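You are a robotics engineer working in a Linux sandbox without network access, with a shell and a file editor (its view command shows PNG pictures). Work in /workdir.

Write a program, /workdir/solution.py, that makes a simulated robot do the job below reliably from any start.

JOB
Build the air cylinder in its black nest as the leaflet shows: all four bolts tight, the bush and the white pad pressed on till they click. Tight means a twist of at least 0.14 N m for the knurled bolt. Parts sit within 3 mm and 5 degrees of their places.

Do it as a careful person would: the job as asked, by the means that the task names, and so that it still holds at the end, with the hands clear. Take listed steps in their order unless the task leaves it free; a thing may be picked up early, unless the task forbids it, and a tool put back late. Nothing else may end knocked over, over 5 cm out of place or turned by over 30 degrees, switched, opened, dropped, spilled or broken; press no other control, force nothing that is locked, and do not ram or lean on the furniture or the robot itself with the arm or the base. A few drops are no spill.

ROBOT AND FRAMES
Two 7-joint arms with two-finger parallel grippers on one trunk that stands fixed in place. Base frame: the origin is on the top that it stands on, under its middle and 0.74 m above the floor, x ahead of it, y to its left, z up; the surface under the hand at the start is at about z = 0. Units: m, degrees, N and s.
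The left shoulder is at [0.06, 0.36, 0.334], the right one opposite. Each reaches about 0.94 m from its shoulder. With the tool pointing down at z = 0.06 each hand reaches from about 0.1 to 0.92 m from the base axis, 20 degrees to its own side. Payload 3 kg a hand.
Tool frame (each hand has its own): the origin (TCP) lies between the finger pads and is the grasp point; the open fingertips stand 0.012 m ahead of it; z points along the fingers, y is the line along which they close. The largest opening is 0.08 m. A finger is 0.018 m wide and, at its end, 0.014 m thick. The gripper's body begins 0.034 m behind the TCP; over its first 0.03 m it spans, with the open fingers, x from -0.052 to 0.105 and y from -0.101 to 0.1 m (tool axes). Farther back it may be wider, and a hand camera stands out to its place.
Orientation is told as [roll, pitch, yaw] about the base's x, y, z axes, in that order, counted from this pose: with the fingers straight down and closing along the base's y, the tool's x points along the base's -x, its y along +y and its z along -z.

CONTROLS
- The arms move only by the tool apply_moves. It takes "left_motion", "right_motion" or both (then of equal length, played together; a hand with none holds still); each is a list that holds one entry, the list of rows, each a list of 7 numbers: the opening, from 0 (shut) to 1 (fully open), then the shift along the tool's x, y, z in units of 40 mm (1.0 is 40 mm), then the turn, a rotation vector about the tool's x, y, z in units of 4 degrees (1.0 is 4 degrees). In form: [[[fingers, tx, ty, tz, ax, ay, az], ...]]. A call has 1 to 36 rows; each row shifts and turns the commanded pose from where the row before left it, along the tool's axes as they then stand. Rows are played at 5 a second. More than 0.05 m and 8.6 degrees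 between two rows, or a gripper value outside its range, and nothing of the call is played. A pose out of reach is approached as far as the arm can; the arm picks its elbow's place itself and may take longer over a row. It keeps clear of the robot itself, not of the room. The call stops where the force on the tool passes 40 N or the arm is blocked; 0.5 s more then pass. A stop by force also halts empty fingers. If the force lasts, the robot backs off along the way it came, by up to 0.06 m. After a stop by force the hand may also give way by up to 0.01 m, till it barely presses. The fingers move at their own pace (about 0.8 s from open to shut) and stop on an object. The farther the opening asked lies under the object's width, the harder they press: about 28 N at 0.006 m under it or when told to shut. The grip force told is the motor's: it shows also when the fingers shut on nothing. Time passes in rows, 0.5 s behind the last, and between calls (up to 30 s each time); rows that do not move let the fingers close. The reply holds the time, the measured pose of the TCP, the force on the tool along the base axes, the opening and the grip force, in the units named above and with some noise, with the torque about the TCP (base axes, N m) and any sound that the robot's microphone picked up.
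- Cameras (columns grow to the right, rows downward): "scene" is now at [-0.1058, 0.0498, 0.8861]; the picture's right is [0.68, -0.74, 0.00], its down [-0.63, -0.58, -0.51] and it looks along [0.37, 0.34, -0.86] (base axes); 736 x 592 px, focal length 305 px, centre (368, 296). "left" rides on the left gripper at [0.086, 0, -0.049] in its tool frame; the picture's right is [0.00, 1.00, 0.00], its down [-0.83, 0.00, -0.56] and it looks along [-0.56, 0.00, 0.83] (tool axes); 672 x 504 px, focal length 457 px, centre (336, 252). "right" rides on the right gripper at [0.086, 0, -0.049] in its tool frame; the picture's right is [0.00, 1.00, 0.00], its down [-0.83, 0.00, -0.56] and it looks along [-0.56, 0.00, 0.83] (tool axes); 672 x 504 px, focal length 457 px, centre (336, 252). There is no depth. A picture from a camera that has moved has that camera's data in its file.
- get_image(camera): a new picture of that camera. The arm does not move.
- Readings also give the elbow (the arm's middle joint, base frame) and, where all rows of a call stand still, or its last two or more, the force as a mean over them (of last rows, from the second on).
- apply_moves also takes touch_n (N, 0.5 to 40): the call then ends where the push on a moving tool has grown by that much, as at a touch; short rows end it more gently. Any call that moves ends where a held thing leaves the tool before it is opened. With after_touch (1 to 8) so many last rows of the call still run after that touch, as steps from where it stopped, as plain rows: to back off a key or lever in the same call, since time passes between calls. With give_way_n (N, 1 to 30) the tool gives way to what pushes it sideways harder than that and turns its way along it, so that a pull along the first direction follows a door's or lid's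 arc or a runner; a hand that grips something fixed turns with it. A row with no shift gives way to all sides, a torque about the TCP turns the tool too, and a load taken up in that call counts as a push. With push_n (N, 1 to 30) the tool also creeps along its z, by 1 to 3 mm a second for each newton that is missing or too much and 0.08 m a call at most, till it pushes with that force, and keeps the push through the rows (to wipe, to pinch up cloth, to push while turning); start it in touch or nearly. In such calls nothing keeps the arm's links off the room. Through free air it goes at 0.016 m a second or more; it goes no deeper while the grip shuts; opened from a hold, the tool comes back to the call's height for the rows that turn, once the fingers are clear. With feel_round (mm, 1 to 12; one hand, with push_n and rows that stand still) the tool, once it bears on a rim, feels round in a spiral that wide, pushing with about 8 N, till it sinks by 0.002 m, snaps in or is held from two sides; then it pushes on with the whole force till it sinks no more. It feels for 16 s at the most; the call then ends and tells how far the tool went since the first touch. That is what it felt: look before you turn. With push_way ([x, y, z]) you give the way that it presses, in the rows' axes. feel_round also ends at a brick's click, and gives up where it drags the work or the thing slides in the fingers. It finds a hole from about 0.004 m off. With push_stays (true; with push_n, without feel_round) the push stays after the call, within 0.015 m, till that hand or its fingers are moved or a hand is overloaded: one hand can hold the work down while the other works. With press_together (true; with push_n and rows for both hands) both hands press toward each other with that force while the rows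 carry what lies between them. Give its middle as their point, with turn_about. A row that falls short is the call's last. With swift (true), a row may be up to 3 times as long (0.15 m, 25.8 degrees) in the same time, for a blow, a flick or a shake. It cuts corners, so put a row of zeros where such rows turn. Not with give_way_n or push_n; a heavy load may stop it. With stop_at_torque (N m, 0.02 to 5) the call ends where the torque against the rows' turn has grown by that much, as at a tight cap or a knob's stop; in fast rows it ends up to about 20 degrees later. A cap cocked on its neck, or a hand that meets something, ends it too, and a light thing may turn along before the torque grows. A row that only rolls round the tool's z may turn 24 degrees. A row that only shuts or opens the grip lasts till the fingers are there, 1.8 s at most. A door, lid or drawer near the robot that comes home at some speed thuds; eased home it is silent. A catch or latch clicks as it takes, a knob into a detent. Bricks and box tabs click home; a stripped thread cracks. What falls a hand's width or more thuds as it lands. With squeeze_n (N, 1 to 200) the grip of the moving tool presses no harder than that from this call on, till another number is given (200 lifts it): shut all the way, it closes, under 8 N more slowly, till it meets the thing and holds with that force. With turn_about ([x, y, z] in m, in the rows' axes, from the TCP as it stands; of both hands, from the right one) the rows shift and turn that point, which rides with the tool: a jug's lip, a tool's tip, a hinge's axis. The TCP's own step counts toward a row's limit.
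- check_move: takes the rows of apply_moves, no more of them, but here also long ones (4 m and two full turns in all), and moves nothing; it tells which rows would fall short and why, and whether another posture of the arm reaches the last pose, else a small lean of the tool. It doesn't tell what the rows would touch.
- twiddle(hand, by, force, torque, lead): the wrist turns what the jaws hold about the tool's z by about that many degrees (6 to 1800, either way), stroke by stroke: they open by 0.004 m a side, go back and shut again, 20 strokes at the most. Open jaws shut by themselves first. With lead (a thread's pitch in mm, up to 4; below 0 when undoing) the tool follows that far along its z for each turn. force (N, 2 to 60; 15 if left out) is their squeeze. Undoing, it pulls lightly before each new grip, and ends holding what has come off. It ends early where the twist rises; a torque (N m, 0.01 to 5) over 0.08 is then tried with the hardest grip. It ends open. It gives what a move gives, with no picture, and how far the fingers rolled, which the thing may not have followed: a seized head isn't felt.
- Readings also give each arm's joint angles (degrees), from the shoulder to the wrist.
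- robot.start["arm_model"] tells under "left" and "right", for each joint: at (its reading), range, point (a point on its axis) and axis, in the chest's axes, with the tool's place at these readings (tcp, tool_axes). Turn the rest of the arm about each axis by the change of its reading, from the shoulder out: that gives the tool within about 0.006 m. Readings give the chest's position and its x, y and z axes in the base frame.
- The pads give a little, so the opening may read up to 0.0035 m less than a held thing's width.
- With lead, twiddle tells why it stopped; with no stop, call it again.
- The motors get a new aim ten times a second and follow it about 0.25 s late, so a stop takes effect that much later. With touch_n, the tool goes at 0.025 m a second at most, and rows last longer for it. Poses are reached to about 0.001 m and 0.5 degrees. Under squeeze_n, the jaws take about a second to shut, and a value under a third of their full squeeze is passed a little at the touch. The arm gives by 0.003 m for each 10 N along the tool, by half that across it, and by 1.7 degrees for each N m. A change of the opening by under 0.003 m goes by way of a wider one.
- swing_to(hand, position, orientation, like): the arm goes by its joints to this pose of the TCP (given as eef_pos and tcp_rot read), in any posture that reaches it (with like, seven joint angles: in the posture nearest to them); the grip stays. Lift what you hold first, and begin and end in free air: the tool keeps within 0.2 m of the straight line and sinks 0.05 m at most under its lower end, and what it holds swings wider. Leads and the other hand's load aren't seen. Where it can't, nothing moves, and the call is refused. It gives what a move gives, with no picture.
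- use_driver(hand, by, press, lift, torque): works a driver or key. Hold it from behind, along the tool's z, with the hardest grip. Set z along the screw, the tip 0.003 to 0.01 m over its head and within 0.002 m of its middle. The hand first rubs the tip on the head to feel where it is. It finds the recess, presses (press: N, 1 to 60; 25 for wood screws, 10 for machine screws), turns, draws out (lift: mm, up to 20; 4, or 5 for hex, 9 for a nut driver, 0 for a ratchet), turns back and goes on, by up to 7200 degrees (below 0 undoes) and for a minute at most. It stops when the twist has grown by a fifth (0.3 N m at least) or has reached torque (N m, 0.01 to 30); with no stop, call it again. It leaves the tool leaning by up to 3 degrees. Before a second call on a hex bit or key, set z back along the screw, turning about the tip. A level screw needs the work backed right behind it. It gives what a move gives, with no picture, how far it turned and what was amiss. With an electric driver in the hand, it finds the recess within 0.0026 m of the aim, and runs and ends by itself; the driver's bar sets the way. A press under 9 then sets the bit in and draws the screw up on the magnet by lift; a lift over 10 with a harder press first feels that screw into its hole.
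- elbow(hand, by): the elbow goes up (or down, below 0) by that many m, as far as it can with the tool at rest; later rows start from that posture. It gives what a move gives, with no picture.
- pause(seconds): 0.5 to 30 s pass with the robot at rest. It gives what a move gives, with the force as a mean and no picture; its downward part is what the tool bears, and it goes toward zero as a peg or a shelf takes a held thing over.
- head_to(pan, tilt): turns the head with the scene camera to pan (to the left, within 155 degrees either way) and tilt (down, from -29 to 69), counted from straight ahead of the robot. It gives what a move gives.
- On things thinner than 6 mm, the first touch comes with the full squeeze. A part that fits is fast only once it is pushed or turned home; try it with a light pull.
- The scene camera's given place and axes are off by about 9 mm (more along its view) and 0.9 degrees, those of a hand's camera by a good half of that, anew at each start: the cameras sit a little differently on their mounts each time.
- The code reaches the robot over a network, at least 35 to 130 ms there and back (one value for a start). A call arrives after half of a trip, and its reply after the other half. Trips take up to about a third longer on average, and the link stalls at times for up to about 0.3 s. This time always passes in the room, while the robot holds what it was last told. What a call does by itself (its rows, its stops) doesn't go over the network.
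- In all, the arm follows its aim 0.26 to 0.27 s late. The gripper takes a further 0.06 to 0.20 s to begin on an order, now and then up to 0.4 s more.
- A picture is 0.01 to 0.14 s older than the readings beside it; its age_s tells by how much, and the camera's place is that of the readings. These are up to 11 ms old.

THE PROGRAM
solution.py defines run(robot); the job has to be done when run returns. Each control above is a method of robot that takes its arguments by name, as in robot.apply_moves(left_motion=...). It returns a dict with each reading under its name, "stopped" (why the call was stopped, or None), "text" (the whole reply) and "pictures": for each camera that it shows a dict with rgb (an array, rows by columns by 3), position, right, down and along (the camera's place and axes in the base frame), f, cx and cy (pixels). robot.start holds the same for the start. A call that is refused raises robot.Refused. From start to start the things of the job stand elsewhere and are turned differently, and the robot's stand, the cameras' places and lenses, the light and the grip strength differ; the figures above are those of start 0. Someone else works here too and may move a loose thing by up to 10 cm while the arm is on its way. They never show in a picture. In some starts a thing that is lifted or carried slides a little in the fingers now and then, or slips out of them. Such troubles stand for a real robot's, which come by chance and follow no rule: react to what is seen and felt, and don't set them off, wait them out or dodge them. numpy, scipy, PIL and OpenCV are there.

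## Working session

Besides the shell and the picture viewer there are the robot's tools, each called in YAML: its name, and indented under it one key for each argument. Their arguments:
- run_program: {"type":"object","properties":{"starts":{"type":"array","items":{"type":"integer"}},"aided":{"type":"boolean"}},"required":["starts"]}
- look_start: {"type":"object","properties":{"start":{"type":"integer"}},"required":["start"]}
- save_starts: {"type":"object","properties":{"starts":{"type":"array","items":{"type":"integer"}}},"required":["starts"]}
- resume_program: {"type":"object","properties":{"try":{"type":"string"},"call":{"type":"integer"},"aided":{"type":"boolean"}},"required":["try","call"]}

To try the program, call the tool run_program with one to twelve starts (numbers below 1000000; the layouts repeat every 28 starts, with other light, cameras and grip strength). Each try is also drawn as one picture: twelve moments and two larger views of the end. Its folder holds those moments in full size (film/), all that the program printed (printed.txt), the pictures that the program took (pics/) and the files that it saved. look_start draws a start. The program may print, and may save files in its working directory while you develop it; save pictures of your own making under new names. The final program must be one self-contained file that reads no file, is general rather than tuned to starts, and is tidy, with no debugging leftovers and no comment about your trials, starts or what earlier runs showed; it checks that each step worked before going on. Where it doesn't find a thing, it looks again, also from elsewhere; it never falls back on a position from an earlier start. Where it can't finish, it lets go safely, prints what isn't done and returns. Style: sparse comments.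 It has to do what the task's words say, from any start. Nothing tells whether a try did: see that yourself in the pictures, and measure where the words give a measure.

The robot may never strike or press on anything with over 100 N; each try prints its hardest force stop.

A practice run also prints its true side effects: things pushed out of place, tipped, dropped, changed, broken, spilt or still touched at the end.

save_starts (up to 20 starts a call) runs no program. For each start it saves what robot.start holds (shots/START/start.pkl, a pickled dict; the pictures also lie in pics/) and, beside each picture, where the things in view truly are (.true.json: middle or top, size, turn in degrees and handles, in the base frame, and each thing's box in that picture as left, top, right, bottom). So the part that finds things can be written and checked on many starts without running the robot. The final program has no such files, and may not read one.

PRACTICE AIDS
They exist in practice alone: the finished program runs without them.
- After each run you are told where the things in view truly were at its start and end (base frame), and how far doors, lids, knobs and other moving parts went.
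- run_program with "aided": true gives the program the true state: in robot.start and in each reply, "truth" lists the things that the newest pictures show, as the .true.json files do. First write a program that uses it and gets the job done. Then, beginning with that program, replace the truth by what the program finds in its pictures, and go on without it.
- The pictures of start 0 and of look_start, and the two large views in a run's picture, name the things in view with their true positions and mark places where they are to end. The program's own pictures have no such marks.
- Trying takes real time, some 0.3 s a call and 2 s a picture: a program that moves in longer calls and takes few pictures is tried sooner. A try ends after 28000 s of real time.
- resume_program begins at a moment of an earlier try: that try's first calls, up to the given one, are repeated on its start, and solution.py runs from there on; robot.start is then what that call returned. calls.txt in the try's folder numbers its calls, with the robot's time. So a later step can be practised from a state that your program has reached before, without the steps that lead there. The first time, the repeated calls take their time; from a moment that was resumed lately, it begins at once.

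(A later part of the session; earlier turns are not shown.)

run_program:
  starts: [204,206,207,208,209,210,212,215,198,201,219,222]
  aided: true

```text
start 204: the program ran to its end; ended at 1515 s after 1002 calls; force stops 0; side effects: none; picture: runs/028_start204/film.png
truly, at the start (base frame, m): rear head middle [0.268, 0.312, 0.012], turned 72.0 degrees; cylinder barrel middle [0.356, 0.334, 0.035], turned 64.0 degrees; piston middle [0.388, 0.434, 0.056], turned 70.0 degrees; magnet ring middle [0.324, 0.478, 0.005], turned 142.0 degrees; return spring middle [0.186, 0.128, 0.02], turned -78.0 degrees; front head middle [0.095, 0.112, 0.011], turned -150.0 degrees; wiper ring middle [0.189, 0.194, 0.005], turned 72.0 degrees; guide bush middle [0.342, -0.067, 0.011], turned 174.0 degrees; clamp pad middle [0.422, 0.173, 0.011], turned 143.0 degrees; knurled bolt middle [0.399, 0.12, 0.067], turned 102.0 degrees; knurled bolt middle [0.408, 0.075, 0.067], turned 102.0 degrees; knurled bolt middle [0.418, 0.031, 0.067], turned 102.0 degrees; knurled bolt middle [0.429, -0.013, 0.067], turned 102.0 degrees; bolt block middle [0.413, 0.053, 0.028], turned -78.0 degrees; spark guard middle [0.36, -0.157, 0.029], turned -86.0 degrees; leaflet middle [0.574, 0.287, 0.133], turned -88.0 degrees
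truly, at the end (base frame, m): rear head middle [0.322, 0.215, 0.02], turned -90.0 degrees; cylinder barrel middle [0.33, 0.215, 0.061], turned 79.0 degrees; piston middle [0.33, 0.216, 0.088], turned 77.0 degrees; magnet ring middle [0.33, 0.216, 0.051], turned 156.0 degrees; return spring middle [0.33, 0.22, 0.075], turned -123.0 degrees; front head middle [0.33, 0.215, 0.101], turned -90.0 degrees; wiper ring middle [0.33, 0.215, 0.126], turned -91.0 degrees; clamp pad middle [0.33, 0.216, 0.143], turned -180.0 degrees; knurled bolt middle [0.308, 0.237, 0.079], turned 81.0 degrees; knurled bolt middle [0.351, 0.237, 0.079], turned 73.0 degrees; knurled bolt middle [0.308, 0.194, 0.079], turned -8.0 degrees; knurled bolt middle [0.351, 0.194, 0.079], turned 127.0 degrees

start 206: the program ran to its end; ended at 1640 s after 1053 calls; force stops 0; side effects: none; picture: runs/028_start206/film.png
truly, at the start (base frame, m): rear head middle [0.197, 0.219, 0.012], turned 118.0 degrees; cylinder barrel middle [0.294, 0.435, 0.035], turned -91.0 degrees; piston middle [0.445, 0.258, 0.056], turned 46.0 degrees; return spring middle [0.392, 0.413, 0.02], turned -155.0 degrees; front head middle [0.308, 0.17, 0.011], turned 100.0 degrees; wiper ring middle [0.083, 0.08, 0.005], turned 38.0 degrees; guide bush middle [0.159, 0.099, 0.011], turned -163.0 degrees; clamp pad middle [0.24, 0.126, 0.011], turned -27.0 degrees; knurled bolt middle [0.409, 0.131, 0.067], turned 88.0 degrees; knurled bolt middle [0.407, 0.085, 0.067], turned 88.0 degrees; knurled bolt middle [0.406, 0.04, 0.067], turned 88.0 degrees; knurled bolt middle [0.405, -0.005, 0.067], turned 88.0 degrees; bolt block middle [0.407, 0.063, 0.028], turned -92.0 degrees; leaflet middle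 [0.594, 0.305, 0.133], turned -90.0 degrees; spark guard middle [0.36, -0.107, 0.029], turned -86.0 degrees; end stop middle [0.3, -0.125, 0.018], turned 90.0 degrees
truly, at the end (base frame, m): rear head middle [0.323, 0.265, 0.02], turned -90.0 degrees; cylinder barrel middle [0.33, 0.265, 0.061], turned -134.0 degrees; piston middle [0.33, 0.265, 0.088], turned 93.0 degrees; magnet ring middle [0.33, 0.266, 0.051], turned 11.0 degrees; return spring middle [0.329, 0.269, 0.075], turned -167.0 degrees; front head middle [0.33, 0.265, 0.101], turned 0.0 degrees; clamp pad middle [0.33, 0.265, 0.143], turned -42.0 degrees; knurled bolt middle [0.352, 0.244, 0.079], turned 102.0 degrees; knurled bolt middle [0.352, 0.287, 0.079], turned 14.0 degrees; knurled bolt middle [0.309, 0.244, 0.079], turned -6.0 degrees; knurled bolt middle [0.309, 0.287, 0.079], turned 91.0 degrees

start 207: the program ran to its end; ended at 1874 s after 1204 calls; force stops 0; side effects: none; picture: runs/028_start207/film.png
truly, at the start (base frame, m): rear head middle [0.333, 0.558, 0.012], turned 102.0 degrees; magnet ring middle [0.347, 0.466, 0.005], turned -10.0 degrees; return spring middle [0.373, 0.265, 0.02], turned -52.0 degrees; front head middle [0.427, 0.487, 0.011], turned -101.0 degrees; guide bush middle [0.432, 0.172, 0.011], turned -97.0 degrees; clamp pad middle [0.417, 0.09, 0.011], turned 15.0 degrees; knurled bolt middle [0.273, 0.229, 0.067], turned 86.0 degrees; knurled bolt middle [0.269, 0.184, 0.067], turned 86.0 degrees; knurled bolt middle [0.266, 0.139, 0.067], turned 86.0 degrees; knurled bolt middle [0.264, 0.093, 0.067], turned 86.0 degrees; leaflet middle [0.577, 0.38, 0.133], turned -90.0 degrees; spark guard middle [0.36, -0.007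, 0.029], turned -86.0 degrees; end stop middle [0.3, -0.025, 0.018], turned 90.0 degrees; bolt block middle [0.268, 0.161, 0.028], turned -94.0 degrees; probe cradle middle [0.215, 0.024, 0.012], turned -87.0 degrees; leaflet middle [0.584, -0.31, 0.133], turned -90.0 degrees
truly, at the end (base frame, m): rear head middle [0.322, 0.365, 0.02], turned -90.0 degrees; cylinder barrel middle [0.33, 0.365, 0.061], turned 45.0 degrees; piston middle [0.329, 0.365, 0.088], turned -103.0 degrees; front head middle [0.329, 0.365, 0.101], turned 90.0 degrees; wiper ring middle [0.329, 0.365, 0.126], turned -177.0 degrees; guide bush middle [0.329, 0.365, 0.111], turned -89.0 degrees; clamp pad middle [0.329, 0.365, 0.143], turned -151.0 degrees; knurled bolt middle [0.351, 0.387, 0.079], turned 35.0 degrees; knurled bolt middle [0.308, 0.344, 0.079], turned -20.0 degrees; knurled bolt middle [0.351, 0.344, 0.079], turned 48.0 degrees; knurled bolt middle [0.308, 0.387, 0.079], turned 102.0 degrees

start 208: the program ran to its end; ended at 1703 s after 1081 calls; force stops 0; side effects: none; picture: runs/028_start208/film.png
truly, at the start (base frame, m): rear head middle [0.263, 0.52, 0.012], turned 167.0 degrees; cylinder barrel middle [0.434, 0.371, 0.035], turned -13.0 degrees; piston middle [0.151, 0.21, 0.056], turned 122.0 degrees; magnet ring middle [0.227, 0.355, 0.005], turned 12.0 degrees; return spring middle [0.435, 0.53, 0.02], turned -118.0 degrees; front head middle [0.215, 0.017, 0.011], turned -132.0 degrees; wiper ring middle [0.451, 0.216, 0.005], turned -177.0 degrees; guide bush middle [0.36, 0.38, 0.011], turned 117.0 degrees; clamp pad middle [0.277, 0.172, 0.011], turned 59.0 degrees; knurled bolt middle [0.335, 0.147, 0.067], turned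 110.0 degrees; knurled bolt middle [0.35, 0.104, 0.067], turned 110.0 degrees; knurled bolt middle [0.366, 0.061, 0.067], turned 110.0 degrees; knurled bolt middle [0.382, 0.019, 0.067], turned 110.0 degrees; bolt block middle [0.358, 0.082, 0.028], turned -70.0 degrees; leaflet middle [0.593, 0.318, 0.133], turned -91.0 degrees; spark guard middle [0.36, -0.107, 0.029], turned -86.0 degrees
truly, at the end (base frame, m): rear head middle [0.323, 0.265, 0.02], turned -90.0 degrees; cylinder barrel middle [0.331, 0.265, 0.061], turned -140.0 degrees; piston middle [0.331, 0.265, 0.088], turned 78.0 degrees; magnet ring middle [0.33, 0.266, 0.051], turned 36.0 degrees; return spring middle [0.332, 0.269, 0.075], turned -3.0 degrees; front head middle [0.331, 0.265, 0.101], turned -90.0 degrees; wiper ring middle [0.331, 0.265, 0.126], turned -104.0 degrees; guide bush middle [0.331, 0.265, 0.111], turned -13.0 degrees; clamp pad middle [0.331, 0.265, 0.143], turned -61.0 degrees; knurled bolt middle [0.352, 0.244, 0.079], turned 75.0 degrees; knurled bolt middle [0.352, 0.287, 0.079], turned 23.0 degrees; knurled bolt middle [0.309, 0.244, 0.079], turned 4.0 degrees; knurled bolt middle [0.309, 0.287, 0.079], turned 113.0 degrees
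the bush is no longer where it was

start 209: the program ran to its end; ended at 1558 s after 1031 calls; force stops 0; side effects: none; picture: runs/028_start209/film.png
truly, at the start (base frame, m): rear head middle [0.42, 0.372, 0.012], turned -94.0 degrees; cushion ring middle [0.154, 0.228, 0.005], turned -127.0 degrees; cylinder barrel middle [0.32, 0.471, 0.035], turned 124.0 degrees; piston middle [0.243, 0.378, 0.056], turned -177.0 degrees; front head middle [0.284, 0.083, 0.011], turned 133.0 degrees; wiper ring middle [0.196, 0.158, 0.005], turned 173.0 degrees; guide bush middle [0.367, -0.045, 0.011], turned -108.0 degrees; clamp pad middle [0.152, 0.142, 0.011], turned -141.0 degrees; knurled bolt middle [0.382, 0.152, 0.067], turned 112.0 degrees; knurled bolt middle [0.399, 0.109, 0.067], turned 112.0 degrees; knurled bolt middle [0.416, 0.067, 0.067], turned 112.0 degrees; knurled bolt middle [0.434, 0.025, 0.067], turned 112.0 degrees; bolt block middle [0.408, 0.088, 0.028], turned -68.0 degrees; leaflet middle [0.593, 0.279, 0.133], turned -90.0 degrees; spark guard middle [0.36, -0.107, 0.029], turned -86.0 degrees; end stop middle [0.3, -0.125, 0.018], turned 90.0 degrees
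truly, at the end (base frame, m): rear head middle [0.322, 0.265, 0.02], turned -89.0 degrees; cylinder barrel middle [0.33, 0.265, 0.061], turned 96.0 degrees; piston middle [0.33, 0.265, 0.088], turned 72.0 degrees; magnet ring middle [0.33, 0.266, 0.051], turned 93.0 degrees; return spring middle [0.332, 0.269, 0.075], turned -98.0 degrees; front head middle [0.33, 0.265, 0.101], turned -89.0 degrees; wiper ring middle [0.33, 0.265, 0.126], turned 30.0 degrees; clamp pad middle [0.33, 0.265, 0.143], turned 166.0 degrees; knurled bolt middle [0.309, 0.243, 0.079], turned 15.0 degrees; knurled bolt middle [0.352, 0.244, 0.079], turned 166.0 degrees; knurled bolt middle [0.351, 0.287, 0.079], turned 33.0 degrees; knurled bolt middle [0.308, 0.286, 0.079], turned -165.0 degrees
the right arm cannot get where it should

start 210: the program ran to its end; ended at 1749 s after 1145 calls; force stops 0; side effects: none; picture: runs/028_start210/film.png
truly, at the start (base frame, m): rear head middle [0.418, 0.525, 0.012], turned -49.0 degrees; cushion ring middle [0.462, 0.275, 0.005], turned 15.0 degrees; cylinder barrel middle [0.226, 0.11, 0.035], turned 149.0 degrees; piston middle [0.428, 0.423, 0.056], turned -142.0 degrees; magnet ring middle [0.173, 0.336, 0.005], turned 93.0 degrees; return spring middle [0.371, 0.404, 0.02], turned 38.0 degrees; front head middle [0.167, 0.227, 0.011], turned -172.0 degrees; wiper ring middle [0.375, 0.354, 0.005], turned 20.0 degrees; guide bush middle [0.299, 0.393, 0.011], turned 140.0 degrees; clamp pad middle [0.445, -0.042, 0.011], turned 147.0 degrees; knurled bolt middle [0.45, 0.169, 0.067], turned 81.0 degrees; knurled bolt middle [0.443, 0.124, 0.067], turned 81.0 degrees; knurled bolt middle [0.436, 0.079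, 0.067], turned 81.0 degrees; knurled bolt middle [0.43, 0.034, 0.067], turned 81.0 degrees; bolt block middle [0.439, 0.101, 0.028], turned -99.0 degrees; leaflet middle [0.596, 0.306, 0.133], turned -90.0 degrees
truly, at the end (base frame, m): rear head middle [0.322, 0.265, 0.02], turned -89.0 degrees; cylinder barrel middle [0.33, 0.265, 0.061], turned 99.0 degrees; piston middle [0.33, 0.265, 0.088], turned 48.0 degrees; magnet ring middle [0.33, 0.265, 0.051], turned 70.0 degrees; return spring middle [0.33, 0.264, 0.075], turned -95.0 degrees; front head middle [0.33, 0.265, 0.101], turned -180.0 degrees; wiper ring middle [0.33, 0.265, 0.126], turned -108.0 degrees; guide bush middle [0.33, 0.265, 0.111], turned -100.0 degrees; clamp pad middle [0.33, 0.265, 0.143], turned -108.0 degrees; knurled bolt middle [0.351, 0.287, 0.079], turned -159.0 degrees; knurled bolt middle [0.309, 0.243, 0.079], turned 23.0 degrees; knurled bolt middle [0.308, 0.286, 0.079], turned 116.0 degrees; knurled bolt middle [0.352, 0.244, 0.079], turned 87.0 degrees

start 212: the program ran to its end; ended at 515 s after 372 calls; force stops 0; side effects: none; picture: runs/028_start212/film.png
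truly, at the start (base frame, m): rear head middle [0.389, 0.438, 0.012], turned 176.0 degrees; piston middle [0.446, 0.261, 0.056], turned -63.0 degrees; return spring middle [0.287, 0.397, 0.02], turned 100.0 degrees; front head middle [0.128, 0.041, 0.011], turned 1.0 degrees; wiper ring middle [0.51, 0.062, 0.005], turned 11.0 degrees; guide bush middle [0.291, 0.121, 0.011], turned -143.0 degrees; clamp pad middle [0.452, 0.002, 0.011], turned 1.0 degrees; knurled bolt middle [0.422, 0.187, 0.067], turned 79.0 degrees; knurled bolt middle [0.412, 0.142, 0.067], turned 79.0 degrees; knurled bolt middle [0.404, 0.098, 0.067], turned 79.0 degrees; knurled bolt middle [0.396, 0.053, 0.067], turned 79.0 degrees; leaflet middle [0.591, 0.307, 0.133], turned -92.0 degrees; bolt block middle [0.408, 0.12, 0.028], turned -101.0 degrees; spark guard middle [0.36, -0.107, 0.029], turned -86.0 degrees
truly, at the end (base frame, m): rear head middle [0.323, 0.265, 0.02], turned -90.0 degrees; cushion ring middle [0.331, 0.265, 0.027], turned 92.0 degrees; cylinder barrel middle [0.33, 0.265, 0.061], turned 118.0 degrees; piston middle [0.418, 0.305, 0.011], turned -139.0 degrees; return spring middle [0.287, 0.397, 0.02], turned 100.0 degrees; front head middle [0.128, 0.041, 0.011], turned 1.0 degrees; wiper ring middle [0.51, 0.062, 0.005], turned 11.0 degrees; guide bush middle [0.291, 0.121, 0.011], turned -143.0 degrees; clamp pad middle [0.452, 0.002, 0.011], turned 1.0 degrees; knurled bolt middle [0.422, 0.187, 0.067], turned 79.0 degrees; knurled bolt middle [0.412, 0.142, 0.067], turned 79.0 degrees; knurled bolt middle [0.404, 0.098, 0.067], turned 79.0 degrees; knurled bolt middle [0.395, 0.054, 0.067], turned 79.0 degrees
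the piston met something above its place
the piston met something above its place
the piston met something above its place
the piston met something above its place
the piston met something above the table
the piston met something above the table
the piston met something above the table
the piston met something above the table
the piston met something above the table
the piston met something above the table
the piston met something above the table
the piston has left the fingers
Not done, as the piston has left the fingers: piston, magnet ring, spring, front head, bush, bolt 1, bolt 2, bolt 3, bolt 4, wiper ring, pad

start 215: the program ran to its end; ended at 1656 s after 1094 calls; force stops 1, the hardest at 40 N; side effects: none; picture: runs/028_start215/film.png
truly, at the start (base frame, m): cushion ring middle [0.19, 0.176, 0.005], turned -66.0 degrees; cylinder barrel middle [0.337, 0.358, 0.035], turned 15.0 degrees; piston middle [0.169, 0.257, 0.056], turned -166.0 degrees; magnet ring middle [0.284, 0.513, 0.005], turned 66.0 degrees; return spring middle [0.315, 0.458, 0.02], turned 117.0 degrees; front head middle [0.396, 0.064, 0.011], turned 83.0 degrees; wiper ring middle [0.091, 0.122, 0.005], turned 169.0 degrees; guide bush middle [0.369, 0.209, 0.011], turned 120.0 degrees; clamp pad middle [0.129, 0.182, 0.011], turned -35.0 degrees; knurled bolt middle [0.301, 0.135, 0.067], turned 96.0 degrees; knurled bolt middle [0.306, 0.089, 0.067], turned 96.0 degrees; knurled bolt middle [0.311, 0.044, 0.067], turned 96.0 degrees; knurled bolt middle [0.317, -0.001, 0.067], turned 96.0 degrees; leaflet middle [0.534, -0.41, 0.133], turned -90.0 degrees; thumb nut middle [0.305, -0.498, 0.01], turned 90.0 degrees; leaflet middle [0.529, 0.353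, 0.133], turned -92.0 degrees
truly, at the end (base frame, m): rear head middle [0.272, 0.265, 0.02], turned -89.0 degrees; cylinder barrel middle [0.28, 0.265, 0.061], turned 171.0 degrees; piston middle [0.28, 0.265, 0.088], turned 165.0 degrees; magnet ring middle [0.28, 0.265, 0.051], turned -21.0 degrees; return spring middle [0.278, 0.269, 0.075], turned 84.0 degrees; front head middle [0.28, 0.265, 0.101], turned 90.0 degrees; guide bush middle [0.28, 0.265, 0.111], turned 149.0 degrees; clamp pad middle [0.28, 0.265, 0.143], turned -126.0 degrees; knurled bolt middle [0.301, 0.287, 0.079], turned 17.0 degrees; knurled bolt middle [0.259, 0.243, 0.079], turned 41.0 degrees; knurled bolt middle [0.258, 0.286, 0.079], turned 113.0 degrees; knurled bolt middle [0.302, 0.244, 0.079], turned 89.0 degrees
the magnet ring is no longer where it was

start 198: the program ran to its end; ended at 1698 s after 1073 calls; force stops 0; side effects: none; picture: runs/028_start198/film.png
truly, at the start (base frame, m): rear head middle [0.195, 0.287, 0.012], turned 168.0 degrees; cushion ring middle [0.296, 0.318, 0.005], turned 153.0 degrees; cylinder barrel middle [0.415, 0.682, 0.035], turned 105.0 degrees; piston middle [0.251, 0.676, 0.056], turned -22.0 degrees; return spring middle [0.455, 0.5, 0.02], turned 10.0 degrees; wiper ring middle [0.264, 0.22, 0.005], turned -3.0 degrees; guide bush middle [0.421, 0.403, 0.011], turned -36.0 degrees; clamp pad middle [0.339, 0.568, 0.011], turned 46.0 degrees; knurled bolt middle [0.391, 0.34, 0.067], turned 114.0 degrees; knurled bolt middle [0.41, 0.298, 0.067], turned 114.0 degrees; knurled bolt middle [0.428, 0.257, 0.067], turned 114.0 degrees; knurled bolt middle [0.448, 0.216, 0.067], turned 114.0 degrees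; leaflet middle [0.584, -0.21, 0.133], turned -90.0 degrees; leaflet middle [0.598, 0.494, 0.133], turned -90.0 degrees; bolt block middle [0.419, 0.278, 0.028], turned -66.0 degrees; spark guard middle [0.36, 0.093, 0.029], turned -86.0 degrees
truly, at the end (base frame, m): rear head middle [0.322, 0.465, 0.02], turned -90.0 degrees; cylinder barrel middle [0.33, 0.464, 0.061], turned 147.0 degrees; front head middle [0.33, 0.465, 0.101], turned -90.0 degrees; wiper ring middle [0.33, 0.464, 0.125], turned -155.0 degrees; guide bush middle [0.33, 0.464, 0.11], turned 0.0 degrees; clamp pad middle [0.33, 0.464, 0.143], turned 38.0 degrees; knurled bolt middle [0.352, 0.443, 0.079], turned 106.0 degrees; knurled bolt middle [0.309, 0.443, 0.079], turned 83.0 degrees; knurled bolt middle [0.352, 0.486, 0.079], turned 159.0 degrees; knurled bolt middle [0.309, 0.486, 0.079], turned 142.0 degrees
Not certain: no click of the bush was heard

start 201: the program ran to its end; ended at 1508 s after 998 calls; force stops 0; side effects: none; picture: runs/028_start201/film.png
truly, at the start (base frame, m): rear head middle [0.213, 0.297, 0.012], turned 171.0 degrees; cushion ring middle [0.464, 0.298, 0.005], turned 178.0 degrees; cylinder barrel middle [0.397, 0.295, 0.035], turned 10.0 degrees; piston middle [0.333, 0.148, 0.056], turned 102.0 degrees; magnet ring middle [0.363, 0.412, 0.005], turned 71.0 degrees; return spring middle [0.416, 0.441, 0.02], turned 74.0 degrees; front head middle [0.215, 0.146, 0.011], turned 51.0 degrees; wiper ring middle [0.175, 0.072, 0.005], turned -85.0 degrees; guide bush middle [0.303, 0.43, 0.011], turned 33.0 degrees; clamp pad middle [0.308, 0.097, 0.011], turned 127.0 degrees; knurled bolt middle [0.459, 0.171, 0.067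], turned 73.0 degrees; knurled bolt middle [0.445, 0.127, 0.067], turned 73.0 degrees; knurled bolt middle [0.432, 0.084, 0.067], turned 73.0 degrees; knurled bolt middle [0.42, 0.041, 0.067], turned 73.0 degrees; leaflet middle [0.597, 0.297, 0.133], turned -90.0 degrees; bolt block middle [0.438, 0.106, 0.028], turned -107.0 degrees
truly, at the end (base frame, m): rear head middle [0.322, 0.265, 0.02], turned -90.0 degrees; cylinder barrel middle [0.33, 0.265, 0.061], turned 12.0 degrees; piston middle [0.33, 0.265, 0.088], turned 148.0 degrees; front head middle [0.33, 0.265, 0.101], turned 90.0 degrees; guide bush middle [0.33, 0.265, 0.111], turned 107.0 degrees; clamp pad middle [0.33, 0.265, 0.143], turned -23.0 degrees; knurled bolt middle [0.308, 0.286, 0.079], turned -152.0 degrees; knurled bolt middle [0.309, 0.243, 0.079], turned 15.0 degrees; knurled bolt middle [0.351, 0.287, 0.079], turned 23.0 degrees; knurled bolt middle [0.352, 0.244, 0.079], turned 82.0 degrees
the bush is no longer where it was

start 219: the program ran to its end; ended at 1513 s after 965 calls; force stops 0; side effects: none; picture: runs/028_start219/film.png
truly, at the start (base frame, m): rear head middle [0.296, 0.515, 0.012], turned -38.0 degrees; cylinder barrel middle [0.308, 0.646, 0.035], turned 92.0 degrees; piston middle [0.414, 0.637, 0.056], turned 21.0 degrees; magnet ring middle [0.203, 0.289, 0.005], turned 145.0 degrees; front head middle [0.414, 0.491, 0.011], turned -136.0 degrees; wiper ring middle [0.426, 0.342, 0.005], turned -166.0 degrees; guide bush middle [0.406, 0.108, 0.011], turned -127.0 degrees; clamp pad middle [0.204, 0.216, 0.011], turned -40.0 degrees; knurled bolt middle [0.31, 0.266, 0.067], turned 97.0 degrees; knurled bolt middle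 [0.315, 0.22, 0.067], turned 97.0 degrees; knurled bolt middle [0.32, 0.176, 0.067], turned 97.0 degrees; knurled bolt middle [0.326, 0.131, 0.067], turned 97.0 degrees; leaflet middle [0.581, 0.402, 0.133], turned -89.0 degrees; spark guard middle [0.36, -0.007, 0.029], turned -86.0 degrees; end stop middle [0.3, -0.025, 0.018], turned 90.0 degrees; bolt block middle [0.318, 0.198, 0.028], turned -83.0 degrees
truly, at the end (base frame, m): rear head middle [0.322, 0.365, 0.02], turned -89.0 degrees; cylinder barrel middle [0.33, 0.365, 0.061], turned -141.0 degrees; piston middle [0.33, 0.364, 0.088], turned 106.0 degrees; front head middle [0.33, 0.365, 0.101], turned 91.0 degrees; wiper ring middle [0.33, 0.364, 0.126], turned -108.0 degrees; guide bush middle [0.33, 0.365, 0.111], turned 61.0 degrees; clamp pad middle [0.33, 0.365, 0.143], turned -25.0 degrees; knurled bolt middle [0.308, 0.386, 0.079], turned 110.0 degrees; knurled bolt middle [0.352, 0.344, 0.079], turned 62.0 degrees; knurled bolt middle [0.351, 0.387, 0.079], turned 54.0 degrees; knurled bolt middle [0.309, 0.343, 0.079], turned 77.0 degrees

start 222: the program ran to its end; ended at 1651 s after 1042 calls; force stops 0; side effects: none; picture: runs/028_start222/film.png
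truly, at the start (base frame, m): rear head middle [0.326, 0.404, 0.012], turned 180.0 degrees; cushion ring middle [0.217, 0.247, 0.005], turned 92.0 degrees; cylinder barrel middle [0.414, 0.418, 0.035], turned -147.0 degrees; piston middle [0.238, 0.501, 0.056], turned 156.0 degrees; magnet ring middle [0.452, 0.221, 0.005], turned 9.0 degrees; return spring middle [0.418, 0.359, 0.02], turned -116.0 degrees; front head middle [0.086, 0.129, 0.011], turned -179.0 degrees; wiper ring middle [0.216, 0.149, 0.005], turned 145.0 degrees; guide bush middle [0.393, -0.035, 0.011], turned 96.0 degrees; clamp pad middle [0.298, -0.095, 0.011], turned -18.0 degrees; knurled bolt middle [0.431, 0.16, 0.067], turned 64.0 degrees; knurled bolt middle [0.41, 0.119, 0.067], turned 64.0 degrees; knurled bolt middle [0.39, 0.078, 0.067], turned 64.0 degrees; knurled bolt middle [0.371, 0.037, 0.067], turned 64.0 degrees; leaflet middle [0.589, 0.225, 0.133], turned -91.0 degrees; bolt block middle [0.4, 0.098, 0.028], turned -116.0 degrees
truly, at the end (base frame, m): rear head middle [0.322, 0.215, 0.02], turned -91.0 degrees; cushion ring middle [0.33, 0.215, 0.027], turned 81.0 degrees; cylinder barrel middle [0.33, 0.215, 0.061], turned -44.0 degrees; magnet ring middle [0.33, 0.215, 0.051], turned 69.0 degrees; front head middle [0.33, 0.215, 0.101], turned -91.0 degrees; wiper ring middle [0.33, 0.215, 0.126], turned 174.0 degrees; guide bush middle [0.33, 0.215, 0.111], turned 31.0 degrees; clamp pad middle [0.33, 0.215, 0.143], turned -34.0 degrees; knurled bolt middle [0.351, 0.193, 0.079], turned 126.0 degrees; knurled bolt middle [0.308, 0.194, 0.079], turned -29.0 degrees; knurled bolt middle [0.309, 0.237, 0.079], turned 76.0 degrees; knurled bolt middle [0.352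, 0.236, 0.079], turned 29.0 degrees
the right arm cannot get where it should
the right arm cannot get where it should
the magnet ring has left the fingers
the bolt has left the fingers
```

```bash
cd /workdir; cat dev/lg.sh dev/st.sh; grep -h END runs/028_*/log.txt; dev/st.sh 028_start212 3 4 '' 230 | head -90
```

```text
#!/bin/bash
# lg.sh rundir regex [width]
grep -E "$2" /workdir/runs/$1/log.txt | sed -E -e 's/"(left|right) joints allow[^]]*\],? ?//' -e 's/\{\}//' -e "s/ ${NT:-T}\[[^]]*\]//" -e 's/  */ /g' -e 's/\[ /[/g' -e 's/\. /  /g' -e 's/\.\]/]/g' -e 's/  */ /g' -e 's/ \]/]/g' -e 's/ r\[[^]]*\]//' -e "s/, 'push_way': \[[^]]*\]//" -e 's/stopped in row ([0-9]+) \([a-z ]*\): the force on the tool changed[^{]*/TOUCH /' -e 's/ lean \[0 0\]//' -e "s/'//g" | { if [ -z "$Q" ]; then sed -E 's/( w[0-9.]+) q\[[^]]*\]/\1/'; else cat; fi; } | cut -c1-${3:-220}
#!/bin/bash
# st.sh rundir from to [exclude regex] [width]
sed -n "/==== step $2 /,/==== step $3 /p" /workdir/runs/$1/log.txt | grep -v -E "pause|swing [lr] dq${4:+|$4}" | sed -E -e 's/\{\}//' -e "s/ ${NT:-T}\[[^]]*\]//" -e 's/  */ /g' -e 's/\[ /[/g' -e 's/\. /  /g' -e 's/\.\]/]/g' -e 's/  */ /g' -e 's/ \]/]/g' -e 's/ r\[[^]]*\]//' -e "s/, 'push_way': \[[^]]*\]//" -e 's/stopped in row ([0-9]+) \([a-z ]*\): the force on the tool changed[^{]*/TOUCH /' -e 's/ lean \[0 0\]//' -e "s/'//g" -e 's/ [0-9]+s / /' -e 's/-0([] ])/0\1/g' -e 's/ d\[0 0 0\]//' | { if [ -z "$Q" ]; then sed -E 's/( w[0-9.]+) q\[[^]]*\]/\1/'; else cat; fi; } | cut -c1-${5:-200}
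END real 2904.0162065029144
END real 2340.330642223358
END real 2497.2548203468323
END real 2485.6113069057465
END real 2921.895034790039
END real 2612.076020002365
END real 2449.1005227565765
END real 2867.9546971321106
END real 728.5673794746399
END real 2538.9730381965637
END real 2337.8864545822144
END real 2553.6789236068726
==== step 3 piston after call 255 real 566 cpu 56
>> take stance piston right rise 70 [446 261.2 100] [0 0 -135] q[58 42 0 80 0 58 -167] cost 0.1 held [0 0 44]
fit locate [259] piston [445.9 261.4 0] yaw -0.0 moved [0 0.1 0] c 0.43 TRUE [446 261 56] z[0.0, 0.112] yaw -63.0 tilt 0
 260 apply r o22 d[0.1 -0.1 0] -> [445.6 261.7 169.8] [0 0 -135.2] F[-0.1 0.7 -0.2] w22.0 
 err [-0.3 0.3 -0.2] [0 0 -0.2]
 261 apply r touch_n: 4.0 o22 d[0 0 34] -> [446.3 260.4 135.6] [0.1 -0.1 -135.2] F[0.6 0 -1] w22.0 
 err [0.4 -1 -0.4] [-0.1 0 -0.2]
fit locate [263] piston [445.5 261.2 0] yaw -0.0 moved [-0.4 -0.1 0] c 0.43 TRUE [446 261 56] z[0.0, 0.112] yaw -63.0 tilt 0
 264 apply r o22 d[-0.4 -0.2 0] -> [445.7 261.8 136] [0 0 -135.2] F[0.9 -0.1 0.1] w22.0 
 err [0.2 0.6 0] [0 0 -0.2]
 265 apply r touch_n: 4.0 o22 d[0 0 36] -> [445.5 262 99.5] [0.1 -0.1 -135.2] F[0.1 -0.7 0.2] w22.0 
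 err [0 0.8 -0.5] [-0.1 0 -0.2]
 266 apply r o0 -> [445.6 261.9 99.6] [0.1 0 -135.2] F[-0.3 -0.4 0] w9.7 
 267 apply r o0 d[0 0 -70] -> [445.4 261.8 169.5] [0.1 -0.1 -135.2] F[0.4 -0.1 -1.8] w9.1 
 err [-0.1 0.6 -0.5] [-0.1 0 -0.2] foot [445.1 261.4 70]
fit match [269] piston [445.7 263.5 69.8] yaw -135.0 lean [-0.4 -1] moved [0.9 1.9 -0.1] c 0.25 TRUE [445 263 108] z[0.052, 0.164] yaw -60.0 tilt 0
fit match [269] piston [445.7 263.4 64.1] yaw -135.0 lean [-0.9 -1.3] moved [0.9 1.8 -5.9] c 0.33 TRUE [445 263 108] z[0.052, 0.164] yaw -60.0 tilt 0
fit match [269] piston [427.1 247.3 76.3] yaw -135.2 lean [8.7 6.9] moved [-17.7 -14.3 6.3] c 0.15 TRUE [445 263 108] z[0.052, 0.164] yaw -60.0 tilt 0
>> put piston stance piston right rise 99 [330.1 264.9 132] [0 0 60.1] q[65 29 1 93 -1 58 7] cost 0.2 held [0 0 44]
fit match [279] piston [329.2 261.6 125.4] yaw 60.5 lean [1.2 2.3] moved [-1.3 -1.6 -0.1] c 0.31 TRUE [331 264 169] z[0.113, 0.225] yaw 136.0 tilt 0
fit match [279] piston [330.5 263.3 121.5] yaw 60.5 lean [0.3 1.2] moved [0.1 0 -4] c 0.34 TRUE [331 264 169] z[0.113, 0.225] yaw 136.0 tilt 0
fit match [279] piston [330.9 263.7 120.7] yaw 60.5 lean [-0.2 0.5] moved [0.4 0.5 -4.9] c 0.34 TRUE [331 264 169] z[0.113, 0.225] yaw 136.0 tilt 0
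fit locate [279] barrel [330.9 265.5 26] yaw 0.1 moved [0.7 0.6 0] c 0.45 TRUE [331 265 61] z[0.026, 0.096] yaw 118.0 tilt 0
 280 apply r o0 d[0.5 -0.2 0] -> [330.4 264.1 231] [-0.2 -2.7 60.1] F[-0.4 0.4 -1.2] w9.1 
 err [0.4 -0.3 0] [-0.2 -0.3 0] foot [331.7 264.9 125.5]
 281 apply r touch_n: 5.0 o0 d[1 -0.1 21.5] -> [330.2 265.4 213.1] [0.3 -2.9 60] F[-0.3 -0.9 0.3] w9.1 TOUCH 
 err [0.2 1 3.6] [0.2 0.1 -0.1] foot [330.9 266.9 107.6]
!! TROUBLE in put the piston met something above its place
 282 apply r touch_n: 10.0 o0 d[-0.9 0 -17.9] -> [330 264.5 231.3] [0.3 -2.9 60] F[0.8 -0.6 -0.7] w9.1 
 err [-0.2 -0.9 0.3] [0.2 0.1 -0.1] foot [330.7 266 125.8]
>> put piston stance piston right rise 99 [329.5 265.1 137.5] [0.1 -2.8 22.4] q[67 27 0 96 -2 55 46] cost 0.2 held [0.9 -0.3 49.5]
fit match [286] piston [331.7 265.8 131.2] yaw 22.8 lean [-0.2 0.1] moved [0.1 -0.2 -0.1] c 0.27 TRUE [332 266 175] z[0.118, 0.232] yaw 98.0 tilt 3
fit match [286] piston [334.3 266.7 126.1] yaw 22.8 lean [-0.6 -0.1] moved [2.7 0.8 -5.2] c 0.32 TRUE [332 266 175] z[0.118, 0.232] yaw 98.0 tilt 3
fit match [286] piston [336.4 267.4 119.2] yaw 22.8 lean [-3.4 -1.1] moved [4.8 1.5 -12.1] c 0.40 TRUE [332 266 175] z[0.118, 0.232] yaw 98.0 tilt 3
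fit locate [286] barrel [330.8 265.3 26] yaw 0.1 moved [0 -0.3 0] c 0.40 TRUE [331 265 61] z[0.026, 0.096] yaw 118.0 tilt 0
 287 apply r o0 d[0.1 -0.2 0] -> [329.8 265.3 236.5] [0.1 -2.8 22.6] F[0.8 0 -1] w9.1 
 err [0.4 0.4 0] [-0.1 0 0.2] foot [331.3 265.5 130.9]
 288 apply r touch_n: 5.0 o0 d[1.3 -0.1 26.9] -> [329.4 265.5 213.2] [0.1 -2.8 22.6] F[-0.4 -0.9 -0.5] w9.1 TOUCH 
 err [0 0.6 3.6] [-0.1 0 0.2] foot [330.9 265.7 107.6]
!! TROUBLE in put the piston met something above its place
 289 apply r touch_n: 10.0 o0 d[-1.1 0.1 -23.3] -> [329.6 265.6 236.6] [0.1 -2.8 22.6] F[-0.4 -0.2 -0.7] w9.1 
 err [0.2 0.1 0.1] [-0.1 0 0.2] foot [331.1 265.8 131]
>> put piston stance piston right rise 99 [329.4 264.9 137.6] [0.2 -2.8 22.4] q[67 27 0 96 -2 55 46] cost 0.2 held [0.9 -0.4 49.6]
fit match [292] piston [331.8 265.9 131.1] yaw 22.8 lean [-0.5 0.1] moved [0.6 0 0] c 0.27 TRUE [332 266 175] z[0.118, 0.232] yaw 98.0 tilt 3
fit match [292] piston [334.2 266.8 123.5] yaw 22.8 lean [-0.9 -0.1] moved [2.9 0.9 -7.6] c 0.35 TRUE [332 266 175] z[0.118, 0.232] yaw 98.0 tilt 3
fit match [292] piston [336 267.4 119.1] yaw 22.8 lean [-1 -0.1] moved [4.7 1.6 -12] c 0.38 TRUE [332 266 175] z[0.118, 0.232] yaw 98.0 tilt 3
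fit locate [292] barrel [330.7 265.3 26] yaw 0.1 moved [-0.1 0 0] c 0.40 TRUE [330 265 61] z[0.026, 0.096] yaw 118.0 tilt 0
 293 apply r o0 d[0.1 0 0] -> [329.6 265.6 236.4] [0.1 -2.8 22.6] F[0.5 0 -1.6] w9.1 
 err [0.3 0.7 -0.2] [-0.1 -0.3 0.2] foot [331.7 265.8 130.8]
 294 apply r touch_n: 5.0 o0 d[1.2 -0.1 26.9] -> [329.8 265.2 213.1] [0.1 -2.8 22.6] F[-0.5 0.5 0.9] w9.1 TOUCH 
 err [0.5 0.3 3.5] [-0.1 -0.3 0.2] foot [331.9 265.4 107.5]
!! TROUBLE in put the piston met something above its place
 295 apply r touch_n: 10.0 o0 d[-1 0.1 -23.4] -> [330.2 264.8 236.5] [0.1 -2.8 22.6] F[0.7 0.3 -0.6] w9.1 
 err [0.4 -0.4 -0.1] [-0.1 -0.3 0.2] foot [332.3 265 130.9]
>> put piston stance piston right rise 99 [329.3 264.9 137.6] [0.3 -2.5 22.4] q[66 27 1 96 -2 55 46] cost 0.2 held [0.7 -0.5 49.6]
fit match [298] piston [332.7 264.9 130.7] yaw 22.8 lean [-0.5 0.1] moved [0.1 -0.1 -0.1] c 0.29 TRUE [333 265 175] z[0.118, 0.232] yaw 98.0 tilt 3
fit match [298] piston [335.4 265.5 125.5] yaw 22.8 lean [-0.7 0.3] moved [2.8 0.5 -5.3] c 0.33 TRUE [333 265 175] z[0.118, 0.232] yaw 98.0 tilt 3
fit match [298] piston [336.9 265.9 118.9] yaw 22.8 lean [-0.2 0.6] moved [4.3 0.9 -11.9] c 0.37 TRUE [333 265 175] z[0.118, 0.232] yaw 98.0 tilt 3
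fit locate [298] barrel [330.9 265.1 26] yaw 0.1 moved [0.1 -0.2 0] c 0.41 TRUE [330 265 61] z[0.026, 0.096] yaw 118.0 tilt 0
 299 apply r o0 d[-0.1 -0.1 0] -> [330.2 264.7 236.3] [0.1 -2.8 22.6] F[0 0 -1.1] w9.1 
 err [0.8 -0.1 -0.3] [-0.1 -0.4 0.2] foot [332.4 264.9 130.6]
 300 apply r touch_n: 5.0 o0 d[1.2 -0.1 26.9] -> [329.4 264.4 213] [0.1 -2.8 22.6] F[0 0.5 0.7] w9.2 TOUCH 
 err [0 -0.4 3.3] [-0.1 -0.4 0.2] foot [331.6 264.6 107.3]
!! TROUBLE in put the piston met something above its place
 301 apply r touch_n: 10.0 o0 d[-1 0.1 -23.6] -> [328.1 264.8 236.6] [0.1 -2.8 22.6] F[0 -0.1 -1.1] w9.2 
 err [-1.3 0.4 0] [-0.1 -0.4 0.2] foot [330.3 265 130.9]
>> set_down stance piston right rise 70 [189.3 163.7 105.7] [0.3 -2.5 74.8] q[76 11 0 131 0 36 1] cost 0.2 held [0.6 -0.6 49.7]
fit match [309] piston [190.8 165.5 69.4] yaw 74.8 lean [-0.5 0] moved [1.1 -0.1 -0.1] c 0.32 TRUE [191 166 114] z[0.057, 0.17] yaw 150.0 tilt 3
fit match [309] piston [191.3 167.1 63.2] yaw 74.8 lean [-0.8 -0.9] moved [1.7 1.5 -6.3] c 0.39 TRUE [191 166 114] z[0.057, 0.17] yaw 150.0 tilt 3
fit match [309] piston [191.4 167.3 62.7] yaw 74.8 lean [-0.6 -0.5] moved [1.8 1.7 -6.8] c 0.39 TRUE [191 166 114] z[0.057, 0.17] yaw 150.0 tilt 3
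 310 apply r o0 d[0 -0.2 0] -> [189.5 163.7 176] [1 -2.1 74.6] F[-0.8 0.1 -1.3] w9.2 
 err [0 0 0.3] [-0.3 0.1 -0.2] foot [189.9 164.6 70.2]
 311 apply r touch_n: 4.0 o0 d[2.6 -1.1 61.8] -> [188.3 163.5 117.9] [0.9 -2.2 74.6] F[0.2 0.1 0.2] w9.2 TOUCH 
 err [-1.2 -0.2 4.1] [-0.2 0 -0.2] foot [188.9 164.5 12.1]
!! TROUBLE in set_down the piston met something above the table
 312 apply r touch_n: 10.0 o0 d[-2.4 1 -57.7] -> [189.6 163.2 175.5] [0.9 -2.1 74.6] F[-0.3 0.6 -1.1] w9.2 
 err [1.3 -0.3 -0.2] [-0.3 0 -0.2] foot [190.2 164 69.7]
>> set_down stance piston right rise 70 [190.2 163.6 105.8] [1 -2.4 104.8] q[77 11 -1 130 4 37 -32] cost 0.2 held [0.6 -1 49.8]
fit match [316] piston [190.2 164.7 69.6] yaw 104.7 lean [-0.1 0.4] moved [0.2 -1 -0.1] c 0.29 TRUE [190 166 114] z[0.057, 0.171] yaw -180.0 tilt 2
fit match [316] piston [189.6 166.5 65.8] yaw 104.7 lean [0 0.6] moved [-0.4 0.8 -4] c 0.33 TRUE [190 166 114] z[0.057, 0.171] yaw -180.0 tilt 2
fit match [316] piston [189.3 167.8 60.3] yaw 104.6 lean [0.4 -1.3] moved [-0.7 2.1 -9.5] c 0.39 TRUE [190 166 114] z[0.057, 0.171] yaw -180.0 tilt 2
 317 apply r o0 d[0 -0.4 0] -> [190.8 163.7 176.1] [1.3 -3 105] F[-0.1 -0.3 -0.4] w9.2 
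 err [0.1 0 0.3] [0 0.1 0.2] foot [189.9 165.1 70.2]
 318 apply r touch_n: 4.0 o0 d[3.2 -1.3 61.8] -> [190.1 163.8 117.8] [1.3 -3 105] F[0 -0.3 0.3] w9.1 TOUCH 
 err [-0.6 0.1 3.9] [0 0.1 0.2] foot [189.2 165.2 11.9]
!! TROUBLE in set_down the piston met something above the table
 319 apply r touch_n: 10.0 o0 d[-3 1.2 -57.9] -> [189.4 162.9 175] [1.3 -2.9 105] F[-0.6 0.8 -1.6] w9.1 
 err [-0.7 -0.9 -0.8] [-0.1 0.1 0.2] foot [188.6 164.1 69.1]
>> set_down stance piston right rise 70 [190.3 163.6 105.9] [1.2 -3 89.8] q[77 11 -2 131 4 36 -17] cost 0.2 held [1.1 -0.7 49.9]
fit match [322] piston [189.1 164.3 70] yaw 90.3 lean [0.8 0.5] moved [-1.1 -1.2 -0.1] c 0.32 TRUE [190 166 115] z[0.058, 0.171] yaw 166.0 tilt 2
```

```bash
cd /workdir && cat dev/held2.py; cat dev/lib.py; cat dev/show.py
```

```text
exec(open('/workdir/dev/lib.py').read())
def held_cases(k,first=False):
    out=[]; last=None
    for run,a,th,others,res,tr in pickle.load(open(f'/workdir/data/held_{k[:4]}.pkl','rb')):
        if first and run==last: continue
        last=run; v=View(dict(a[2],rgb=cv2.imdecode(a[2]['rgb'],1)),a[3],a[4],a[5]); v.id=a[1]; t=Thing(*th); c=vec(tr['centre'])
        yield run,v,t,[Thing(*o) for o in others],c,tr
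def hfit(held,view,others,shift,turn):
    x,y,z=view.tool.T; lean={"bolt":2.6,"piston":1.2}.get(held.kind,.4)
    doubts=twists([shift*x,shift*z,0.4*MM*y],[turn*y,lean*x,0.4*z])[[0,3,1,4,2,5]]; doubts[:,:3]+=np.cross(np.radians(doubts[:,3:]),held.middle-view.tcp)
    return fit(held,[view],doubts,others,searched=4)
if __name__=='__main__':
  for k in sys.argv[1:]:
    R=[]
    for run,v,t,o,c,tr in itertools.islice(held_cases(k),0,None,1 if k in('wipe','pad') else 2):
        t=t.shifted(c-t.middle); r=[]
        for sh,tu in (.4*MM,.4),(4*MM,5),(9*MM,16):
            s,con=hfit(t,v,o,sh,tu); r+=[(s.middle-c)@unit(c-v.eye)*1000,con]
        R.append(r)
    print(k,len(R),'mean',np.mean(R,0),'sd',np.std(R,0)[::2],flush=True)
import glob, pickle, time, sys
for _f in sorted(glob.glob('/workdir/src/*.py')): exec(compile(open(_f).read(), _f, 'exec'))
np.set_printoptions(suppress=True, precision=2, linewidth=170)
NAMES = {'cylinder barrel': 'barrel', 'return spring': 'spring', 'guide bush': 'bush', 'knurled bolt': 'bolt', 'clamp pad': 'pad'}
def rot_of(r, h): return Rotation.from_euler('xyz', r[h + '_tcp_rot'], degrees=True).as_matrix() @ DOWN
_a = np.radians(34.09)
MOUNT0 = np.array([[0, 1, 0], [-np.cos(_a), 0, -np.sin(_a)], [-np.sin(_a), 0, np.cos(_a)]]).T
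def truth_things(tl):
    out = []
    for t in tl:
        k = NAMES.get(t['name'], t['name'])
        if k not in SHAPES: continue
        c = np.array(t['centre']); yaw = t['yaw']
        if k == 'rear head': yaw = yaw + 90; c = c + rz(yaw) @ vec(.0075, 0, 0)
        th = standing(k, c, yaw, t['foot_top_z'][0])
        if not any(o.kind == k and norm(o.at - th.at) < .01 for o in out): out.append(th)
    return out
def load(n):
    st, S = pickle.load(open(f'/workdir/data/s{n}.pkl', 'rb'))
    lenses = {h: np.zeros(6) for h in HANDS}; views = []; tl = list(st['truth'])
    for h, p, t, r in S:
        o = HANDS[h == 'left']
        balls = np.vstack([MAST, np.c_[arm_balls(h, np.array(r[h + '_joint angles'])), ARM_R][:len(BALL_R)], np.c_[arm_balls(o, PARKED), ARM_R]])
        v = View(p, lenses[h], r[h + '_width'], balls); v.hand = h; views.append(v); tl += t
    for h in HANDS:
        b = np.mean([v.tcp - r[h + '_eef_pos'] for v, (g, p, t, r) in zip(views, S) if g == h], 0)
        for v in views:
            if v.hand == h: v.tcp -= b; v.given_at -= b
    return st, views, lenses, truth_things(tl), tl
def crop(view, things, others=(), size=400, pad=1.3, draw=True, centre=None, half=None, gam=.6):
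    c = view.project(things[0].middle if centre is None else centre); h = (half or things[0].size * pad) * view.f / ((things[0].middle - view.eye) @ view.axes[:, 2])
    g = np.linspace(-h, h, size); uv = np.stack(np.meshgrid(c[0] - g, c[1] - g), -1)
    im = view.sample(view.rgb, uv, cv2.INTER_CUBIC); im = np.uint8(255 * (im / 255) ** gam)
    if draw:
        for t in things:
            for p in (c + h - Edges(t, view, [o for o in [*others, *things] if o is not t], 0).pixels) / (2 * h) * (size - 1):
                cv2.circle(im, tuple(np.int32(p * 16)), 12, (255, 0, 255), -1, cv2.LINE_AA, 4)
    return im
def sheet(ims, cols, out='/tmp/a.png'):
    ims = list(ims) + [0 * ims[0]] * (-len(ims) % cols)
    cv2.imwrite(out, np.vstack([np.hstack(ims[i:i + cols]) for i in range(0, len(ims), cols)])[..., ::-1])
def label(im, s):
    im = np.ascontiguousarray(im); cv2.putText(im, str(s), (3, 12), 0, .42, (255, 255, 0), 1); return im
def loadc(n):
    st, views, lenses, things, tl = load(n)
    for h, l in pickle.load(open(f'/workdir/data/cal{n}.pkl', 'rb')).items(): lenses[h][:] = l
    return st, views, lenses, things, tl
def scene(n):
    o = pickle.load(open(f'/workdir/data/det{n}.pkl', 'rb')); T = [standing(k, at, yaw, at[2]) for k, at, yaw in o['known']]
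    nest = [t for t in T if t.kind == 'nest'][0]; leaf = min([t for t in T if t.kind == 'leaflet'], key=lambda t: abs(t.at[1] - nest.at[1]))
    T = [t for t in T if t.kind != 'leaflet']; B = np.array([t.at for t in T if t.kind == 'bolt']); d = np.linalg.svd(B - B.mean(0))[2][0]
    T.append(standing('bolt block', B.mean(0), np.degrees(np.arctan2(d[1], d[0]))))
    return Room(o['w'] - .003, leaf.at[0] + LEAFLET_DEPTH, (leaf,)), T
assert np.allclose(MOUNT0, CAMERA_AXES)
def rec(run):
    V, F, L = {}, [], None
    f = open(f'/workdir/runs/{run}/rec.pkl', 'rb')
    while True:
        try: a = pickle.load(f)
        except Exception: break
        if a[0] == 'view': V[a[1]] = a
        elif a[0] == 'fit': F.append(dict(thing=Thing(*a[1]), ids=a[2], doubts=a[3], others=[Thing(*o) for o in a[4]], res=Thing(*a[5]), c=a[6], caller=a[7]))
        elif a[0] == 'lens': L = a[1]
    class Lazy(dict):
        def __missing__(s, i):
            a = V[i]; v = View(dict(a[2], rgb=cv2.imdecode(a[2]['rgb'], 1)), a[3], a[4], a[5]); v.id = i; v.truth = a[6]; s[i] = v; return v
    Z = Lazy(); Z.ids = list(V); Z.raw = V
    return Z, F, L
def topmap(base, T, title='', balls=None, S=800, y1=None):
    y1 = y1 or base.left_wall + .04
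    P = grid((-.08, .6), (y1 - .78, y1), 1 / S)[::-1, ::-1]; im = np.full(P.shape, 235, np.uint8)
    im[P[..., 1] > base.left_wall] = (60, 110, 60)
    im[replace(base, left_wall=9, clutter=None, blocks=(), balls=()).gap(P[..., None, :], 0) < 0] = (200, 200, 255)
    if base.clutter is not None: im[Room(9, 9, clutter=base.clutter, balls=()).gap(P[..., None, :], 0) < 0] = (255, 200, 200)
    im[block_gaps(ARM_FEET, P).min(-1) < 0] = 170
    px = lambda p: (int((y1 - p[1]) * S), int((.6 - p[0]) * S))
    for t in sorted(T, key=lambda t: t.top[2]):
        im[block_gaps(t.blocks(), P).min(-1) < 0] = (int(min(255, t.top[2] * 2000)), 60, 160)
    for t in T:
        if 'bolt' not in t.kind: cv2.putText(im, t.kind[:4], (px(t.at)[0] - 12, px(t.at)[1] - int(t.shape.radius * S * .8) - 3), 0, .4, (0, 0, 0), 1)
    for b in balls if balls is not None else (): cv2.circle(im, px(b), int(b[3] * S), (0, 150, 0), 1)
    cv2.putText(im, str(title), (40, 20), 0, .6, (0, 0, 0), 2); return im
def scenec(n):
    base, T = scene(n); base.clutter = clutter_field(pickle.load(open(f'/workdir/data/H{n}.pkl', 'rb'))); return base, T
def survey_views(run):
    V,F,L=rec(run); n=pickle.load(open(f'/workdir/runs/{run}/state0.pkl','rb'))['calls']
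    lens={'l':np.zeros(6),'r':np.zeros(6)}; vs=[]
    for i in V.ids:
        if i<=n: V[i].hand='l' if V[i].balls[-len(BALL_R),1]>0 else 'r'; V[i].lens=lens[V[i].hand]; vs.append(V[i])
    return vs,lens,L
# show.py run id[:kind] ... : overlays of the fits (result) ; env G=1 shows the guess instead
exec(open('/workdir/dev/lib.py').read()); import os
V,F,L=rec(sys.argv[1]); ims=[]; S=int(os.environ.get('S',400))
for a in sys.argv[2:]:
    i,_,k=a.partition(':'); i=int(i)
    if k=='full': ims.append(label(cv2.resize(np.pad(np.uint8(255*(V[i].rgb/255)**.7)[::-1,::-1],((84,84),(0,0),(0,0))),(S,S),interpolation=cv2.INTER_AREA),i)); continue
    f=[f for f in F if i in f['ids'] and f['thing'].kind.startswith(k)][0]
    ims.append(label(crop(V[i],[f['thing'] if os.environ.get('G') else f['res']],f['others'],size=S,pad=float(os.environ.get('P',1.3))),f"{i} {f['caller']} {f['c']:.2f}"))
sheet(ims,int(os.environ.get('C',4)))
```

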